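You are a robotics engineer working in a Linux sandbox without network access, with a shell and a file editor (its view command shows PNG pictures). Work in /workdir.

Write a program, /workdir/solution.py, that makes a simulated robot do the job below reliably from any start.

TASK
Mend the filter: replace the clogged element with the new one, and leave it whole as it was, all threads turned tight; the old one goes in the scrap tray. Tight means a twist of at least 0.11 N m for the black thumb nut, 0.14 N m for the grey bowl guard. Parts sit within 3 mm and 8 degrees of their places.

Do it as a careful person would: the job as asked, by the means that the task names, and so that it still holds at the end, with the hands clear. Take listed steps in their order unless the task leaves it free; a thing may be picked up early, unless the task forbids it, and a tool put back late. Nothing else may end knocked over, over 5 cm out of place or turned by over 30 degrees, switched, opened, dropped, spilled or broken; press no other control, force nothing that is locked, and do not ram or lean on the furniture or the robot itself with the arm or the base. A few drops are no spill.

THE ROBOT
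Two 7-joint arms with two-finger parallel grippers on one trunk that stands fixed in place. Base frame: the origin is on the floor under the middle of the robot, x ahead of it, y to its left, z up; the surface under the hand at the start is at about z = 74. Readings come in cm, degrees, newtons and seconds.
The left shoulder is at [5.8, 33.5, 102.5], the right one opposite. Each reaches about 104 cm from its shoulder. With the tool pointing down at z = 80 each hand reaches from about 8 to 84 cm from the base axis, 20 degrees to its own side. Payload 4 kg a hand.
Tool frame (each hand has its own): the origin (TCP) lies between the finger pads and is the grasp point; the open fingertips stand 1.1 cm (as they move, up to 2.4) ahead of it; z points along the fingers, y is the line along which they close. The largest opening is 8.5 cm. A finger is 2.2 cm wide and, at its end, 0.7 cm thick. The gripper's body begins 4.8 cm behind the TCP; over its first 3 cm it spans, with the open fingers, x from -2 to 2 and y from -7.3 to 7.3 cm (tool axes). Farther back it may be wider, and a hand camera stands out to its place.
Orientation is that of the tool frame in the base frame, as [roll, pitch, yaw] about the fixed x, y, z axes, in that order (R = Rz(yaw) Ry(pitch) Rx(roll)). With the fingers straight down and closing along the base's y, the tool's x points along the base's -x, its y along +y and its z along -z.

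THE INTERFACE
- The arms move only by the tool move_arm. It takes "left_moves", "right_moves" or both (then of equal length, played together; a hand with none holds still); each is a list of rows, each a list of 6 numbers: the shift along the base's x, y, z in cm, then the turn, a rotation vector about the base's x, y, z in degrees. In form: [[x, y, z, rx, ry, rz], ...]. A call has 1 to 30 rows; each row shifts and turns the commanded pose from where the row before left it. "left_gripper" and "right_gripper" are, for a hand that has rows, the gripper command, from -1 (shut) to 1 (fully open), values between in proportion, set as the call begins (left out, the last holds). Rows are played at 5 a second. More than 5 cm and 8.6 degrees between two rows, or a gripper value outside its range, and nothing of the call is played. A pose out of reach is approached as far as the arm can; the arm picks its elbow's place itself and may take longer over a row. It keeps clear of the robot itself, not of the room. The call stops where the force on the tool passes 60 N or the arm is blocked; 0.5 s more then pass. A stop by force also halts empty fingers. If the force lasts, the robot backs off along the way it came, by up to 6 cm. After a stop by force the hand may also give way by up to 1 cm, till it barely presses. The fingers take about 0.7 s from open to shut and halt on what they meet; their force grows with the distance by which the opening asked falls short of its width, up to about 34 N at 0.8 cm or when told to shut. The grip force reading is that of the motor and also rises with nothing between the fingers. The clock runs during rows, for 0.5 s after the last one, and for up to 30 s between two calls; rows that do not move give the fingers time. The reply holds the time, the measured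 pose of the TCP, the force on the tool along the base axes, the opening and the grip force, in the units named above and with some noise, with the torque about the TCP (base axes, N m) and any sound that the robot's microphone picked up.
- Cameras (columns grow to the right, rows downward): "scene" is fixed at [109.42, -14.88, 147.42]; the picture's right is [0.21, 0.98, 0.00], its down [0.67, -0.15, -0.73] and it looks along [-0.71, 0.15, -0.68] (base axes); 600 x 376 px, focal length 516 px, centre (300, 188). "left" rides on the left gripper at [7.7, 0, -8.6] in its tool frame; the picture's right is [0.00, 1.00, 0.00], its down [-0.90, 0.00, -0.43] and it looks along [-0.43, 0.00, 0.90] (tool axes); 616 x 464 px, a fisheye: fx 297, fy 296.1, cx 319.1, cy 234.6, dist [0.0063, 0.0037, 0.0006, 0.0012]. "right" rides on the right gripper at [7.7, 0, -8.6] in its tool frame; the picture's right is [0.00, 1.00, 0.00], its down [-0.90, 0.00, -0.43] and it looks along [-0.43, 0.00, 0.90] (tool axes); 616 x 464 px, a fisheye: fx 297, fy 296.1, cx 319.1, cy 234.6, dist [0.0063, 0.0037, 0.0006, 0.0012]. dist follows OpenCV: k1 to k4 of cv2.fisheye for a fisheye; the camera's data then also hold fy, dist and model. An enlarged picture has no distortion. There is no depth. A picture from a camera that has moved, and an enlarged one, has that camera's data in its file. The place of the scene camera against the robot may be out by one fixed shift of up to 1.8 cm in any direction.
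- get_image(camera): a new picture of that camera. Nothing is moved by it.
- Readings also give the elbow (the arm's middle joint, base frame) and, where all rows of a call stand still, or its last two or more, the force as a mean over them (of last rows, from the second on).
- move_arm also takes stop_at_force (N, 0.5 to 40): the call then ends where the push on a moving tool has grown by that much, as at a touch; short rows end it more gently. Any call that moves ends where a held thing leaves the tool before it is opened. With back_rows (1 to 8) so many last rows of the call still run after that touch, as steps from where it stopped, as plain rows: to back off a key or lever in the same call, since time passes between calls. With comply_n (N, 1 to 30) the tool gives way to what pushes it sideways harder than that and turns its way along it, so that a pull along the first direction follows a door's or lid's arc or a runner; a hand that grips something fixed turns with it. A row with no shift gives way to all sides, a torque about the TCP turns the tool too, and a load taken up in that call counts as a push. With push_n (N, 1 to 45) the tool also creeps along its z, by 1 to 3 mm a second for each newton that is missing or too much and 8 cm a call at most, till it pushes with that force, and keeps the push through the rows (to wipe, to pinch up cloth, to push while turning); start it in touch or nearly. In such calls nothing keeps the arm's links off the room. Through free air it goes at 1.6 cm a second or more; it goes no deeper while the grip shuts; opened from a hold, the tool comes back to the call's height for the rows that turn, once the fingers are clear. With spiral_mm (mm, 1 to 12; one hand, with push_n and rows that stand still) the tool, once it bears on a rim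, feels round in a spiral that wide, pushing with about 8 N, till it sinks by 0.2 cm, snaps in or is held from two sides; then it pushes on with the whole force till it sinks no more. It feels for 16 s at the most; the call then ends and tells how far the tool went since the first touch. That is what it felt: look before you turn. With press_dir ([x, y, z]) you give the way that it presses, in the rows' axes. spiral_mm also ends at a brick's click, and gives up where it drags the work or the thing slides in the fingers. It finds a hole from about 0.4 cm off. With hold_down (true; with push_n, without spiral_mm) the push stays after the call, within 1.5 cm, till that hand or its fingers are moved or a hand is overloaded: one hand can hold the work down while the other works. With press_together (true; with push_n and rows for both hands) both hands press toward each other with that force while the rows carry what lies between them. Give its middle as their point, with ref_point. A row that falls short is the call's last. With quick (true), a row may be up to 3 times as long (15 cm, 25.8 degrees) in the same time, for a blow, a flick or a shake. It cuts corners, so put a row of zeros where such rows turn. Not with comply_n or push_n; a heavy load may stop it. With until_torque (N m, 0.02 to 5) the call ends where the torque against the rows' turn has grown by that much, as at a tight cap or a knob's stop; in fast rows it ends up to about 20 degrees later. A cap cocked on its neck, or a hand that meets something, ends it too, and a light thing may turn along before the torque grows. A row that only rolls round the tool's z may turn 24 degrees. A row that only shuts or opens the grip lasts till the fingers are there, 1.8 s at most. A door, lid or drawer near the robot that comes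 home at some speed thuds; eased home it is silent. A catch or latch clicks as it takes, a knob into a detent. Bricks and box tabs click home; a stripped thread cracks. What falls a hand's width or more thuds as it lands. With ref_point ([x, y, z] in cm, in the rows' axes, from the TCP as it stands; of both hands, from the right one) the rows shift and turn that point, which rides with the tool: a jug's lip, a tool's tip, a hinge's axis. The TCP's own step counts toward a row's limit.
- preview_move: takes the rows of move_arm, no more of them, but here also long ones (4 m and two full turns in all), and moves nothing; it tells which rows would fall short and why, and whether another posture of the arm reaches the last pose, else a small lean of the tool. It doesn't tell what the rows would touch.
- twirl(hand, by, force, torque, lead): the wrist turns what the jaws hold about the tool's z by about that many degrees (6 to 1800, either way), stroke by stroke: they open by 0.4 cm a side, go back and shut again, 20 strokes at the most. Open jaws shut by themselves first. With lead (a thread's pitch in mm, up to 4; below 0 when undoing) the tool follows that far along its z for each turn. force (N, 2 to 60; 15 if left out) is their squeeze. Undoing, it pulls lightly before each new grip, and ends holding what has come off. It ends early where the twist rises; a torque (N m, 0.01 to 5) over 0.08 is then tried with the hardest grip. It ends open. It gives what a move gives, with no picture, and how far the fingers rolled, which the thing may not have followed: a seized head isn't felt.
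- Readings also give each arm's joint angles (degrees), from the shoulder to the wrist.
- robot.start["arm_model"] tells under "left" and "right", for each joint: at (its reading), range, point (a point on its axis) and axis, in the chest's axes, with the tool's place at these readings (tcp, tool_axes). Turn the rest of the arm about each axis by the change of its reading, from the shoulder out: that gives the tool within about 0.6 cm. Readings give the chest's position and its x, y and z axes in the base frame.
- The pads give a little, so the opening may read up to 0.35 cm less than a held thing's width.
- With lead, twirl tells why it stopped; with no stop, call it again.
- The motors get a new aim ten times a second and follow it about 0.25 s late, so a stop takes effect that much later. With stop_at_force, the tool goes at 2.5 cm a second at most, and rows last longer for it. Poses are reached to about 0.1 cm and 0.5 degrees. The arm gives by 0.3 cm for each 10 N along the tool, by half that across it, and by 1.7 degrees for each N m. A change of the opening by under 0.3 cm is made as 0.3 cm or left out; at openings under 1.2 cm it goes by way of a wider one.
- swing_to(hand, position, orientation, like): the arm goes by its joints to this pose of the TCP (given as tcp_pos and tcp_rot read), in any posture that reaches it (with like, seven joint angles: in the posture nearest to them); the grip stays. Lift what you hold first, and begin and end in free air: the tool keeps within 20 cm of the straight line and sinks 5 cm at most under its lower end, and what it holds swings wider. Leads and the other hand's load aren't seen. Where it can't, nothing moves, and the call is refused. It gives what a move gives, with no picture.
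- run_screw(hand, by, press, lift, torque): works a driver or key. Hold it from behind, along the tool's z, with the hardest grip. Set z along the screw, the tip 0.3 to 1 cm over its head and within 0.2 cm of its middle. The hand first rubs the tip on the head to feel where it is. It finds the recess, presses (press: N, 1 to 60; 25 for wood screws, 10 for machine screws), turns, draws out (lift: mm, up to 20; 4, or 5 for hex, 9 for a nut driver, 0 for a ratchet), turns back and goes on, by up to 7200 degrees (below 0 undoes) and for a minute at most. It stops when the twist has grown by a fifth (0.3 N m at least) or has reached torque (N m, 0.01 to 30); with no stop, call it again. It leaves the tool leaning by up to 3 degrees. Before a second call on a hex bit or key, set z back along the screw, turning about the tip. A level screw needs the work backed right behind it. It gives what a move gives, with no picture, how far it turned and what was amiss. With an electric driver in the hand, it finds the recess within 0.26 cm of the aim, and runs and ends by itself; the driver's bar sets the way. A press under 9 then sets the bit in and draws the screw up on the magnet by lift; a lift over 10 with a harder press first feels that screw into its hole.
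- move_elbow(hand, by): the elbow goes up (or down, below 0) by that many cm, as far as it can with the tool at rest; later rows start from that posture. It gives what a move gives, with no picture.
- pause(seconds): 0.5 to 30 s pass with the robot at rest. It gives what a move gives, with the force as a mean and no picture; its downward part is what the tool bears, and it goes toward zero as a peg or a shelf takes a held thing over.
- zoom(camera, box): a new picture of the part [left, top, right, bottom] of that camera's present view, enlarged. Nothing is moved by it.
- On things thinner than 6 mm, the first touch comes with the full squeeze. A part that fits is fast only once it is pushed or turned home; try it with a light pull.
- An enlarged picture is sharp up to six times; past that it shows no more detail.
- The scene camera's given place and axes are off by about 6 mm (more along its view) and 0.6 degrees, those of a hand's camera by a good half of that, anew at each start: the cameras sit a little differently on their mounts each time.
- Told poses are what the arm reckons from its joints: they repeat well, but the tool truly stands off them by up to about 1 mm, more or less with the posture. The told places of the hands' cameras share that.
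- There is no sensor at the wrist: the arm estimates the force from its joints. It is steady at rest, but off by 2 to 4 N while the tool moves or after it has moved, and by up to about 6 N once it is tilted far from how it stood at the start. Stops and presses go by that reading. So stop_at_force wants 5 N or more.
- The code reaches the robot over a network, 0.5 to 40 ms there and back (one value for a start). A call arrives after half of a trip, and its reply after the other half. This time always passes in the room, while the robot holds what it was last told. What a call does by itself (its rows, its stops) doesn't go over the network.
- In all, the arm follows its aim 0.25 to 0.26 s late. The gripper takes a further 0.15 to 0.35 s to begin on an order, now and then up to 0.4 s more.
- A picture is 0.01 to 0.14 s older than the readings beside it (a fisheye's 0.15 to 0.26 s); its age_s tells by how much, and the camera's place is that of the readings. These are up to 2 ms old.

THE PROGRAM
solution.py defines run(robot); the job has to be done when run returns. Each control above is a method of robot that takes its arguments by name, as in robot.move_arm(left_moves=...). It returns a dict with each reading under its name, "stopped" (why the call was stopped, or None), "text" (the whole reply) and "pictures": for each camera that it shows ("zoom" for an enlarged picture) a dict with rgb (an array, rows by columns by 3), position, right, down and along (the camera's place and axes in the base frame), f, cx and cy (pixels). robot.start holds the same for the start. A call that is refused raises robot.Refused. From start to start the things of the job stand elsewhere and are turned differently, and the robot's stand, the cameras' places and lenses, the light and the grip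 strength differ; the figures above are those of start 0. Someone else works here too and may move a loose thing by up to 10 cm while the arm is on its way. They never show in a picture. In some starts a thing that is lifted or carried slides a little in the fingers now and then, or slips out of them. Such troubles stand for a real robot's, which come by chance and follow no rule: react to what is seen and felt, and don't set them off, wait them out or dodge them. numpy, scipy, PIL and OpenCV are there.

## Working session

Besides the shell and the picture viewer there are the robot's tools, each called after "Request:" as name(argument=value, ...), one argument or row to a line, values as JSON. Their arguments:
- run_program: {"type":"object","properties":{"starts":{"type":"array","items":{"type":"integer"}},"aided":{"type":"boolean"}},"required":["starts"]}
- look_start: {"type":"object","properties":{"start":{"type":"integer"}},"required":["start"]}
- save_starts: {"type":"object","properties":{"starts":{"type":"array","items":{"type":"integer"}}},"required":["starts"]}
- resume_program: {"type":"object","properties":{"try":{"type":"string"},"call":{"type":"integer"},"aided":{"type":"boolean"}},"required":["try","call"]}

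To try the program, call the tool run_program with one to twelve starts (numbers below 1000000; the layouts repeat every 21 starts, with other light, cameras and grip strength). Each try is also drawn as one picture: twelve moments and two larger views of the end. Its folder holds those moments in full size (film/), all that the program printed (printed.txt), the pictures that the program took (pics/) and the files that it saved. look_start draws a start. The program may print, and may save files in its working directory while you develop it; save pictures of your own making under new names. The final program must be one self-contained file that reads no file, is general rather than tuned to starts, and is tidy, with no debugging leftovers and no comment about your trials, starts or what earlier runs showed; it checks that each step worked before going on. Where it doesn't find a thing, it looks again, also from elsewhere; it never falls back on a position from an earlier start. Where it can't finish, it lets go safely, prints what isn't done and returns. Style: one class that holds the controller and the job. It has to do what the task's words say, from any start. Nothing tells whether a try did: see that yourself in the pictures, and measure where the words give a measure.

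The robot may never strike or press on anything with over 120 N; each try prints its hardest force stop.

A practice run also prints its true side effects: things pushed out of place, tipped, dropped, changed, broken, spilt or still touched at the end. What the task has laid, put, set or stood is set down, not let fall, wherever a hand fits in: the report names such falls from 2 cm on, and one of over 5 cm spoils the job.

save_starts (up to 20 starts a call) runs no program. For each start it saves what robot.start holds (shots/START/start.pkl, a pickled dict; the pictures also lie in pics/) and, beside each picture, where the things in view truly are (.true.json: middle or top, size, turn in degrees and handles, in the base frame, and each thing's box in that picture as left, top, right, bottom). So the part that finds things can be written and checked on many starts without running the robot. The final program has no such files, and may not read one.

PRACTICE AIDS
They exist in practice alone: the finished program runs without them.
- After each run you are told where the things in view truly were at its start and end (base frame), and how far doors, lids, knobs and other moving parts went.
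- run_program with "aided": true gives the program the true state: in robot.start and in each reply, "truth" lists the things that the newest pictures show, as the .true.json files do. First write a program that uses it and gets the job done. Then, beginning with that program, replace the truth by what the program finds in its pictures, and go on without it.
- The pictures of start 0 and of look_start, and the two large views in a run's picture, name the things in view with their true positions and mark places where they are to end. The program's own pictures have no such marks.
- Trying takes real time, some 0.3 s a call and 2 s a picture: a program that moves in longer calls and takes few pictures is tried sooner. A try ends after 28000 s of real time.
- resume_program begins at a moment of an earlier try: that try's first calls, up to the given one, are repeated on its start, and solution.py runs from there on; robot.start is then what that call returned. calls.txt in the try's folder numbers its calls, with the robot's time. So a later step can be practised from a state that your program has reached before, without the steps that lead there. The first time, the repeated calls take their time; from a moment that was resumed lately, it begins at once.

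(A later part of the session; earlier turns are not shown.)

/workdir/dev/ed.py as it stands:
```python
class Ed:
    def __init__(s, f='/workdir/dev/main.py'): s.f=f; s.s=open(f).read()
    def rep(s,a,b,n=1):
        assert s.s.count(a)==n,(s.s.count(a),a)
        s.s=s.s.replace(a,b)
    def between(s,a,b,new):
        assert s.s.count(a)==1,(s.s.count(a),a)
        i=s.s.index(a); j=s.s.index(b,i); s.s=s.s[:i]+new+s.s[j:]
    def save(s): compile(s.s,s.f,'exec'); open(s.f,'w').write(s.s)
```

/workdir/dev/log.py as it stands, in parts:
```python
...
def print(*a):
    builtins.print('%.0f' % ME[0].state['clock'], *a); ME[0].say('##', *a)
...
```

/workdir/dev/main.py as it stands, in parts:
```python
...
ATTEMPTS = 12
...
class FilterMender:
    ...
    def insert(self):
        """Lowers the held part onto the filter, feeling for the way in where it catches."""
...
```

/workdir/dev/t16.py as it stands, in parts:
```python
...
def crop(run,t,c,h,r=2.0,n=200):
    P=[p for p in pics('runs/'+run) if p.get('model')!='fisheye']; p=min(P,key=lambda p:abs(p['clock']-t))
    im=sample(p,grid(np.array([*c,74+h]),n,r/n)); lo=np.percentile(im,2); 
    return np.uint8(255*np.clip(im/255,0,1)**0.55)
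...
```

```bash
cd /workdir; cp dev/final_045.py solution.py; d=$(ls -t runs | head -1); echo $d; tail -40 runs/$d/dev.txt | cut -c1-220
```

```text
050_start191
 213.6 spot_lying bowl guard f [ 52.31 -15.95  92.98] -> [ 53.81 -24.2   76.82]  
 218.0 inspect bowl guard [ 53.81 -24.2   76.82] -> [ 53.66 -24.61  76.4   -0.22  -0.97   0.  ] (array([0.67, 0.  ]), []) 
 218.0 best_posture bowl guard f .. -> [77.  0.]  
 229.1 take_hold bowl guard [ 53.66 -24.61  73.6 ] 0 -> None (array([2.4 , 0.  , 3.77]), 4.79, 29.5) 
 234.4    stop [ 52.76 -18.16  77.99] [-1.1, 1.3, 1.5] 4.79 the force on the tool changed by as much 
 234.4 sink [ 51.96 -15.96  74.02] 110.99 0 3 -> 0.2 [ -7  51 -42  95  44  49  57] 
 235.5 release -> None  
 237.0 turn_over bowl guard [ 53.66 -24.61  76.4 ] [-0.22 -0.97  0.  ] -> None [ -9  45 -47  91  37  60  63] 
 239.8 inspect bowl guard [ 51.91 -15.92  74.02] -> [ 51.91 -15.69  76.82   0.34  -0.94   0.  ] (array([0.91, 0.  ]), []) 
 239.8 best_posture bowl guard f .. -> [-70. -30.]  
 256.7 take_hold bowl guard [ 50.58 -12.02  76.82] 60 -> None (array([-5.46, -0.  ,  4.12]), 4.79, 29.8) 
 266.5    stop [ 51.58 -16.67  95.58] [1.4, 2.3, 1.6] 3.67 the held thing left the tool; the comman {'heard': 'thud'}
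 266.5 turn_over bowl guard [ 51.91 -15.69  76.82] [ 0.34 -0.94  0.  ] RAISED RuntimeError('it slipped out of the fingers')
 266.5 ## Trying to off: it slipped out of the fingers.
 272.5 inspect bowl guard [ 51.66 -16.41  74.02] -> None (array([0.26, 0.  ]), []) 
 275.2 spot bowl guard .. [ 51.68 -16.36  93.03] -> None  
 275.2 spot_lying bowl guard f [ 51.68 -16.36  93.03] -> [ 56.93 -12.61  76.82]  
 278.4 inspect bowl guard [ 56.93 -12.61  76.82] -> [ 56.89 -12.69  76.4    0.75   0.66   0.  ] (array([0.89, 0.  ]), []) 
 278.4 best_posture bowl guard f .. -> [41. 28.]  
 290.2 take_hold bowl guard [ 56.89 -12.69  73.6 ] 28 -> None (array([-3.49, -0.  ,  2.31]), 4.76, 30.2) 
 297.0    stop [ 51.37 -14.11  77.29] [-0.9, 1.0, 2.6] 4.76 the force on the tool changed by as much 
 297.0 sink [ 51.96 -15.96  74.02] 110.99 28 3 -> -0.41 [-26  68 -61  92  36  50  72] 
 298.1 release -> None  
 299.8 turn_over bowl guard [ 56.89 -12.69  76.4 ] [0.75 0.66 0.  ] -> None [-27  60 -67  89  30  59  72] 
 303.1 inspect bowl guard [ 52.08 -15.98  74.02] -> [ 51.89 -15.9   76.4   -0.34   0.94   0.  ] (array([0.92, 0.  ]), []) 
 303.1 best_posture bowl guard f .. -> [110. -20.]  
 313.5 take_hold bowl guard [ 53.22 -19.57  76.4 ] 60 -> None (array([-5.88, -0.  ,  3.21]), 4.76, 29.4) 
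 322.8    stop [ 51.9  -15.84  81.38] [0.0, 3.3, 3.4] 4.72 the force on the tool changed by as much 
 322.8 sink [ 51.96 -15.96  74.02] 110.99 60 3 -> 0.66 [-38  86 -71  79  19  65  96] 
 323.9 release -> None  
 325.2 turn_over bowl guard [ 51.89 -15.9   76.4 ] [-0.34  0.94  0.  ] -> None [-39  81 -73  80  16  68  93] 
 329.6 inspect bowl guard [ 52.   -16.    74.02] -> [ 52.06 -16.46  77.96   0.     0.     1.  ] (array([0.37, 0.93]), []) 
 329.6 best_posture bowl guard f .. -> [110.4   0. ]  
 332.8 measure bowl guard [ 52.06 -16.46  74.06] -> [ 52.09 -16.52  73.89]  
 340.1 take_hold bowl guard [ 52.06 -16.45  74.02] 0 -> None (array([ 0.02, -0.  ,  6.84]), 4.72, 29.4) 
 343.4    stop [ 51.98 -15.99  80.87] [-1.2, -1.0, 1.7] 4.72 the force on the tool changed by as much 
 343.4 sink [ 51.96 -15.96  74.02] 110.99 0 3 -> 0.01 [ -7  51 -48  94  45  55  53] 
 344.7 release -> None  
 346.0 measure bowl guard [ 51.99 -16.01  74.02] -> [ 51.98 -16.03  73.93]  
 346.0 ## result True
```

```bash
cd /workdir; cat > /tmp/e.py <<'EOF'
import sys; sys.path.insert(0,'/workdir/dev')
from ed import Ed
e=Ed()
e.rep("ATTEMPTS = 12\n","ATTEMPTS = 12           # at one step\nSETBACKS = 6            # in a row, in finding or reaching a part\n")
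e.rep("""        for attempt in range(ATTEMPTS):
            try:
""","""        self.setbacks = 0
        for attempt in range(ATTEMPTS):
            try:
""")
e.rep("""                print(f'Trying to {task}: {trouble}.')
""","""                print(f'Trying to {task}: {trouble}.')
            if self.setbacks >= SETBACKS:
                break
""")
e.save()
EOF
python /tmp/e.py; cp dev/main.py dev/final_051.py; cp dev/main.py solution.py; diff solution.py dev/final_045.py; python -c "import solution; print('import ok')"; rm -rf __pycache__; md5sum solution.py
```

```text
52,53c52
< ATTEMPTS = 12           # at one step
< SETBACKS = 6            # in a row, in finding or reaching a part
---
> ATTEMPTS = 12
174,180d172
< def fit_lying(pic, part, near):
<     """The score, middle and bearing of a part that lies with its middle near a point and level with it."""
<     middles = grid(near, 20 if part.height > 5 else 13, 0.15).reshape(-1, 3)
<     _, middle, bearing = match_lying(pic, part, middles, np.arange(0, 360, 5), 0.12)
<     return match_lying(pic, part, grid(middle, 6, 0.04).reshape(-1, 3), bearing + np.arange(-8, 9), 0.06)
< 
< 
689,691c681,684
<         heights = [part.radius, part.width / 2] if part is GUARD else [part.radius]    # on its flange or beside it
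<         lying, middle, bearing = max((fit_lying(pic, part, at(near, self.bench + height)) for height in heights),
<                                      key=lambda match: match[0])
---
>         middles = grid(at(near, self.bench + part.radius), 20 if part.height > 5 else 13, 0.15).reshape(-1, 3)
>         _, middle, bearing = match_lying(pic, part, middles, np.arange(0, 360, 5), 0.12)
>         middles = grid(middle, 6, 0.04).reshape(-1, 3)
>         lying, middle, bearing = match_lying(pic, part, middles, bearing + np.arange(-8, 9), 0.06)
1102d1094
<         self.setbacks = 0
1111,1112d1102
<             if self.setbacks >= SETBACKS:
<                 break
import ok
4f2448f93e0d948756cbe45e94bd6b2e  solution.py
```

Request:
run_program(
  starts=[196,197,198,199,200,201,202,203,204,205],
)

```text
start 196: the program ran to its end; ended at 629 s after 374 calls; force stops 0; side effects: none; picture: runs/051_start196/film.png
truly, at the start (base frame, cm): new element middle [84.7, -9.5, 75.6], turned 119.0 degrees; clear filter cover middle [65.8, -0.7, 83.0], turned -45.0 degrees; grey bowl guard middle [65.8, -0.7, 82.7], turned -45.0 degrees; clogged element middle [65.8, -0.7, 81.4], turned -45.0 degrees; scrap tray top [53.0, 16.3, 74.4], turned -45.0 degrees; scrap tray middle [53.0, 16.3, 75.4], turned -45.0 degrees
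truly, at the end (base frame, cm): new element middle [65.8, -0.7, 81.4], turned 120.0 degrees; blue baffle middle [65.7, -0.7, 83.4], turned -44.0 degrees; clear filter cover middle [65.7, -0.8, 83.0], turned -39.0 degrees; black thumb nut middle [65.8, -0.7, 84.5], turned -95.0 degrees; grey bowl guard middle [65.8, -0.7, 82.7], turned -32.0 degrees; clogged element middle [53.1, 16.6, 76.0], turned -56.0 degrees; scrap tray top [53.0, 16.3, 74.4], turned -45.0 degrees; scrap tray middle [53.0, 16.3, 75.4], turned -45.0 degrees; leaflet middle [82.2, 13.5, 87.3], turned -46.0 degrees
Done: the new element is in, the threads are tight, the old element is in the tray.

start 197: the program ran to its end; ended at 640 s after 379 calls; force stops 0; side effects: none; picture: runs/051_start197/film.png
truly, at the start (base frame, cm): new element middle [76.0, -9.7, 75.6], turned -39.0 degrees; clear filter cover middle [65.8, -7.8, 83.0], turned -45.0 degrees; grey bowl guard middle [65.8, -7.8, 82.7], turned -45.0 degrees; clogged element middle [65.8, -7.8, 81.4], turned -45.0 degrees; scrap tray top [53.0, 9.2, 74.4], turned -45.0 degrees; scrap tray middle [53.0, 9.2, 75.4], turned -45.0 degrees
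truly, at the end (base frame, cm): new element middle [65.8, -7.8, 81.4], turned -38.0 degrees; blue baffle middle [65.7, -7.8, 83.4], turned -38.0 degrees; clear filter cover middle [65.8, -7.8, 83.0], turned -45.0 degrees; black thumb nut middle [65.8, -7.8, 84.5], turned -54.0 degrees; grey bowl guard middle [65.8, -7.8, 82.7], turned -26.0 degrees; clogged element middle [52.8, 9.3, 76.0], turned -101.0 degrees; scrap tray top [53.0, 9.2, 74.4], turned -45.0 degrees; scrap tray middle [53.0, 9.2, 75.4], turned -45.0 degrees; leaflet middle [80.6, 12.4, 87.3], turned -44.0 degrees
Trying to fit the bowl guard: it is no longer where it was seen.
Done: the new element is in, the threads are tight, the old element is in the tray.

start 198: the program ran to its end; ended at 618 s after 368 calls; force stops 0; side effects: none; picture: runs/051_start198/film.png
truly, at the start (base frame, cm): new element middle [65.4, -7.2, 75.6], turned -145.0 degrees; clear filter cover middle [62.0, 1.0, 83.0], turned 0.0 degrees; grey bowl guard middle [62.0, 1.0, 82.7], turned 0.0 degrees; clogged element middle [62.0, 1.0, 81.4], turned 0.0 degrees; scrap tray top [41.0, 4.0, 74.4], turned 0.0 degrees; leaflet middle [59.1, 21.2, 87.3], turned 0.0 degrees; scrap tray middle [41.0, 4.0, 75.4], turned 0.0 degrees
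truly, at the end (base frame, cm): new element middle [62.0, 1.0, 81.4], turned -144.0 degrees; blue baffle middle [62.0, 1.0, 83.4], turned -8.0 degrees; clear filter cover middle [62.0, 1.0, 83.0], turned 4.0 degrees; black thumb nut middle [62.0, 1.0, 84.5], turned 24.0 degrees; grey bowl guard middle [62.0, 1.0, 82.7], turned 8.0 degrees; clogged element middle [41.0, 4.0, 76.0], turned -32.0 degrees; scrap tray top [41.0, 4.0, 74.4], turned 0.0 degrees; scrap tray middle [41.0, 4.0, 75.4], turned 0.0 degrees; leaflet middle [59.1, 21.2, 87.3], turned 0.0 degrees
Done: the new element is in, the threads are tight, the old element is in the tray.

start 199: the program ran to its end; ended at 659 s after 392 calls; force stops 0; side effects: none; picture: runs/051_start199/film.png
truly, at the start (base frame, cm): new element middle [61.5, 2.4, 75.6], turned 45.0 degrees; blue baffle middle [57.0, -4.0, 83.4], turned 0.0 degrees; clear filter cover middle [57.0, -4.0, 83.0], turned 0.0 degrees; grey bowl guard middle [57.0, -4.0, 82.7], turned 0.0 degrees; clogged element middle [57.0, -4.0, 81.4], turned 0.0 degrees; scrap tray top [36.0, -1.0, 74.4], turned 0.0 degrees; leaflet middle [54.4, 20.0, 87.3], turned -2.0 degrees; scrap tray middle [36.0, -1.0, 75.4], turned 0.0 degrees; black transformer middle [54.7, 50.1, 85.6], turned 90.0 degrees
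truly, at the end (base frame, cm): new element middle [57.1, -4.0, 81.4], turned 45.0 degrees; blue baffle middle [57.0, -4.0, 83.4], turned -8.0 degrees; clear filter cover middle [57.1, -4.0, 83.0], turned 2.0 degrees; black thumb nut middle [57.0, -4.0, 84.5], turned 19.0 degrees; grey bowl guard middle [57.0, -4.0, 82.7], turned 18.0 degrees; clogged element middle [35.8, -1.1, 76.0], turned -13.0 degrees; scrap tray top [36.0, -1.0, 74.4], turned 0.0 degrees; scrap tray middle [36.0, -1.0, 75.4], turned 0.0 degrees; leaflet middle [54.4, 20.0, 87.3], turned -2.0 degrees
Trying to fit the baffle: it is no longer where it was seen.
Done: the new element is in, the threads are tight, the old element is in the tray.

start 200: the program ran to its end; ended at 606 s after 359 calls; force stops 0; side effects: none; picture: runs/051_start200/film.png
truly, at the start (base frame, cm): new element middle [68.5, -13.3, 75.6], turned -72.0 degrees; blue baffle middle [62.2, -4.3, 83.4], turned -45.0 degrees; clear filter cover middle [62.2, -4.3, 83.0], turned -45.0 degrees; grey bowl guard middle [62.2, -4.3, 82.7], turned -45.0 degrees; clogged element middle [62.2, -4.3, 81.4], turned -45.0 degrees; scrap tray top [49.5, 12.7, 74.4], turned -45.0 degrees; scrap tray middle [49.5, 12.7, 75.4], turned -45.0 degrees; leaflet middle [74.3, 15.5, 87.3], turned -49.0 degrees
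truly, at the end (base frame, cm): new element middle [62.3, -4.3, 81.4], turned -72.0 degrees; blue baffle middle [62.3, -4.3, 83.4], turned -55.0 degrees; clear filter cover middle [62.2, -4.3, 83.0], turned -44.0 degrees; black thumb nut middle [62.2, -4.3, 84.5], turned -38.0 degrees; grey bowl guard middle [62.2, -4.3, 82.7], turned -26.0 degrees; clogged element middle [49.4, 12.9, 76.0], turned -100.0 degrees; scrap tray top [49.5, 12.7, 74.4], turned -45.0 degrees; scrap tray middle [49.5, 12.7, 75.4], turned -45.0 degrees; leaflet middle [74.3, 15.5, 87.3], turned -49.0 degrees
Done: the new element is in, the threads are tight, the old element is in the tray.

start 201: the program ran to its end; ended at 635 s after 370 calls; force stops 0; side effects: none; picture: runs/051_start201/film.png
truly, at the start (base frame, cm): new element middle [51.1, -3.8, 75.6], turned -9.0 degrees; blue baffle middle [62.2, 2.8, 83.4], turned -45.0 degrees; clear filter cover middle [62.2, 2.8, 83.0], turned -45.0 degrees; grey bowl guard middle [62.2, 2.8, 82.7], turned -45.0 degrees; clogged element middle [62.2, 2.8, 81.4], turned -45.0 degrees; scrap tray top [49.5, 19.8, 74.4], turned -45.0 degrees; scrap tray middle [49.5, 19.8, 75.4], turned -45.0 degrees
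truly, at the end (base frame, cm): new element middle [62.3, 2.9, 81.4], turned -9.0 degrees; blue baffle middle [62.2, 2.8, 83.4], turned -47.0 degrees; clear filter cover middle [62.2, 2.8, 83.0], turned -52.0 degrees; black thumb nut middle [62.2, 2.8, 84.5], turned -38.0 degrees; grey bowl guard middle [62.2, 2.8, 82.7], turned -36.0 degrees; clogged element middle [49.5, 19.6, 76.0], turned -6.0 degrees; scrap tray top [49.5, 19.8, 74.4], turned -45.0 degrees; scrap tray middle [49.5, 19.8, 75.4], turned -45.0 degrees; leaflet middle [73.9, 21.2, 87.3], turned -40.0 degrees
Done: the new element is in, the threads are tight, the old element is in the tray.

start 202: the program ran to its end; ended at 689 s after 420 calls; force stops 0; side effects: none; picture: runs/051_start202/film.png
truly, at the start (base frame, cm): new element middle [76.4, -21.2, 75.6], turned 169.0 degrees; blue baffle middle [65.8, -7.8, 83.4], turned -45.0 degrees; clear filter cover middle [65.8, -7.8, 83.0], turned -45.0 degrees; grey bowl guard middle [65.8, -7.8, 82.7], turned -45.0 degrees; clogged element middle [65.8, -7.8, 81.4], turned -45.0 degrees; scrap tray top [53.0, 9.2, 74.4], turned -45.0 degrees; scrap tray middle [53.0, 9.2, 75.4], turned -45.0 degrees
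truly, at the end (base frame, cm): new element middle [65.8, -7.8, 81.4], turned 172.0 degrees; blue baffle middle [65.7, -7.8, 83.4], turned -119.0 degrees; clear filter cover middle [65.8, -7.7, 83.0], turned -41.0 degrees; black thumb nut middle [65.8, -7.8, 84.5], turned -38.0 degrees; grey bowl guard middle [65.8, -7.8, 82.7], turned -24.0 degrees; clogged element middle [52.9, 9.5, 76.0], turned -39.0 degrees; scrap tray top [53.0, 9.2, 74.4], turned -45.0 degrees; scrap tray middle [53.0, 9.2, 75.4], turned -45.0 degrees; leaflet middle [81.4, 4.2, 87.3], turned -46.0 degrees
Trying to take off the bowl guard: it slipped out of the fingers.
Trying to fit the baffle: it is no longer where it was seen.
Done: the new element is in, the threads are tight, the old element is in the tray.

start 203: the program ran to its end; ended at 621 s after 375 calls; force stops 0; side effects: none; picture: runs/051_start203/film.png
truly, at the start (base frame, cm): new element middle [78.0, -13.7, 75.6], turned -35.0 degrees; clear filter cover middle [65.8, -0.7, 83.0], turned -45.0 degrees; grey bowl guard middle [65.8, -0.7, 82.7], turned -45.0 degrees; clogged element middle [65.8, -0.7, 81.4], turned -45.0 degrees; scrap tray top [53.0, 16.3, 74.4], turned -45.0 degrees; scrap tray middle [53.0, 16.3, 75.4], turned -45.0 degrees; leaflet middle [83.6, 14.2, 87.3], turned -50.0 degrees
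truly, at the end (base frame, cm): new element middle [65.8, -0.7, 81.4], turned -36.0 degrees; blue baffle middle [65.8, -0.7, 83.4], turned -57.0 degrees; clear filter cover middle [65.7, -0.7, 83.0], turned -44.0 degrees; black thumb nut middle [65.8, -0.7, 84.5], turned -62.0 degrees; grey bowl guard middle [65.8, -0.7, 82.7], turned -26.0 degrees; clogged element middle [53.0, 16.5, 76.0], turned -76.0 degrees; scrap tray top [53.0, 16.3, 74.4], turned -45.0 degrees; scrap tray middle [53.0, 16.3, 75.4], turned -45.0 degrees; leaflet middle [83.6, 14.2, 87.3], turned -50.0 degrees
Done: the new element is in, the threads are tight, the old element is in the tray.

start 204: the program ran to its end; ended at 611 s after 359 calls; force stops 0; side effects: none; picture: runs/051_start204/film.png
truly, at the start (base frame, cm): new element middle [72.4, -5.7, 75.6], turned -169.0 degrees; clear filter cover middle [62.2, 2.8, 83.0], turned -45.0 degrees; grey bowl guard middle [62.2, 2.8, 82.7], turned -45.0 degrees; clogged element middle [62.2, 2.8, 81.4], turned -45.0 degrees; scrap tray top [49.5, 19.8, 74.4], turned -45.0 degrees; scrap tray middle [49.5, 19.8, 75.4], turned -45.0 degrees
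truly, at the end (base frame, cm): new element middle [62.2, 2.9, 81.4], turned -169.0 degrees; blue baffle middle [62.3, 2.8, 83.4], turned -34.0 degrees; clear filter cover middle [62.2, 2.8, 83.0], turned -45.0 degrees; black thumb nut middle [62.2, 2.8, 84.5], turned -45.0 degrees; grey bowl guard middle [62.2, 2.8, 82.7], turned -26.0 degrees; clogged element middle [49.5, 19.8, 76.0], turned -9.0 degrees; scrap tray top [49.5, 19.8, 74.4], turned -45.0 degrees; scrap tray middle [49.5, 19.8, 75.4], turned -45.0 degrees; leaflet middle [80.4, 17.1, 87.3], turned -44.0 degrees
Done: the new element is in, the threads are tight, the old element is in the tray.

start 205: the program ran to its end; ended at 604 s after 372 calls; force stops 0; side effects: none; picture: runs/051_start205/film.png
truly, at the start (base frame, cm): new element middle [67.6, -24.4, 75.6], turned 178.0 degrees; clear filter cover middle [65.8, -7.8, 83.0], turned -45.0 degrees; grey bowl guard middle [65.8, -7.8, 82.7], turned -45.0 degrees; clogged element middle [65.8, -7.8, 81.4], turned -45.0 degrees; scrap tray top [53.0, 9.2, 74.4], turned -45.0 degrees; scrap tray middle [53.0, 9.2, 75.4], turned -45.0 degrees; leaflet middle [78.3, 12.4, 87.3], turned -40.0 degrees
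truly, at the end (base frame, cm): new element middle [65.8, -7.8, 81.4], turned 177.0 degrees; clear filter cover middle [65.8, -7.8, 83.0], turned -42.0 degrees; black thumb nut middle [65.8, -7.8, 84.5], turned -37.0 degrees; grey bowl guard middle [65.8, -7.8, 82.7], turned -27.0 degrees; clogged element middle [53.0, 9.3, 76.0], turned -61.0 degrees; scrap tray top [53.0, 9.2, 74.4], turned -45.0 degrees; scrap tray middle [53.0, 9.2, 75.4], turned -45.0 degrees; leaflet middle [78.3, 12.4, 87.3], turned -40.0 degrees
Done: the new element is in, the threads are tight, the old element is in the tray.
```

```bash
cd /workdir; md5sum solution.py dev/final_051.py; python - <<'EOF'
from PIL import Image
import glob
fs=sorted(glob.glob('runs/051_start*/film.png'))
W=Image.new('RGB',(4*480,3*300))
for i,f in enumerate(fs):
    W.paste(Image.open(f).convert('RGB').crop((0,600,640,1000)).resize((480,300)),(i%4*480,i//4*300))
W.save('/tmp/ends.png'); print(len(fs))
EOF
```

```text
4f2448f93e0d948756cbe45e94bd6b2e  solution.py
4f2448f93e0d948756cbe45e94bd6b2e  dev/final_051.py
10
```

View /tmp/ends.png

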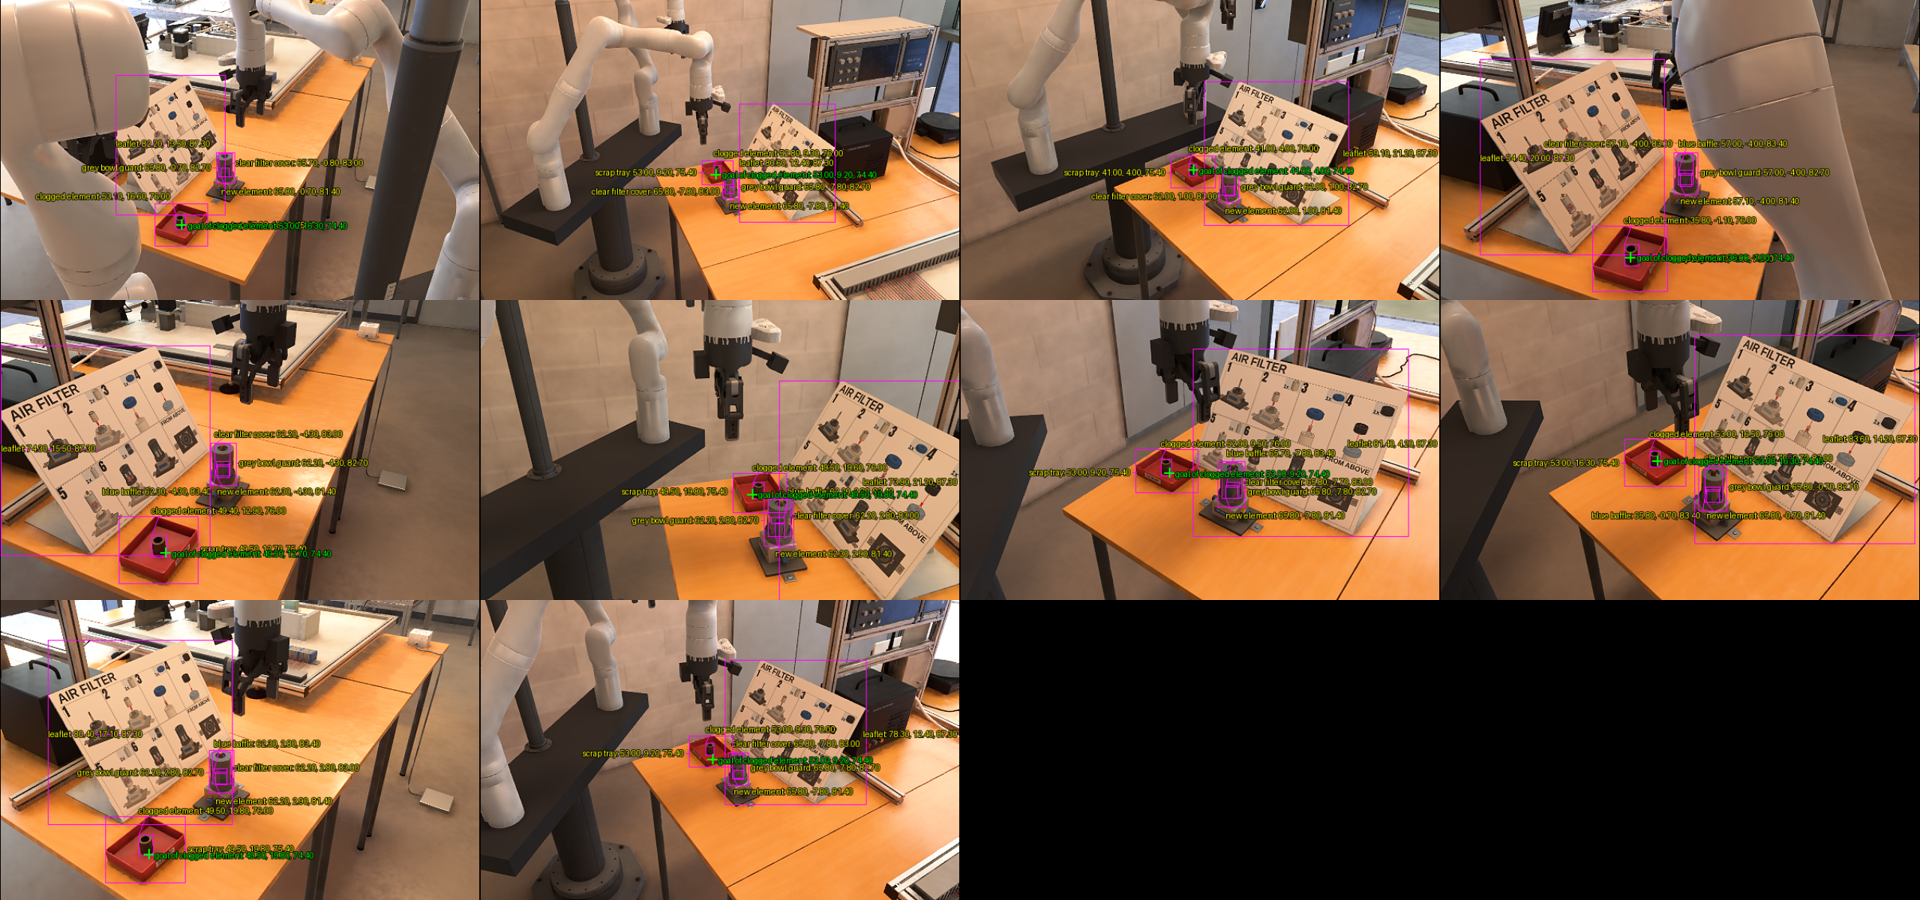

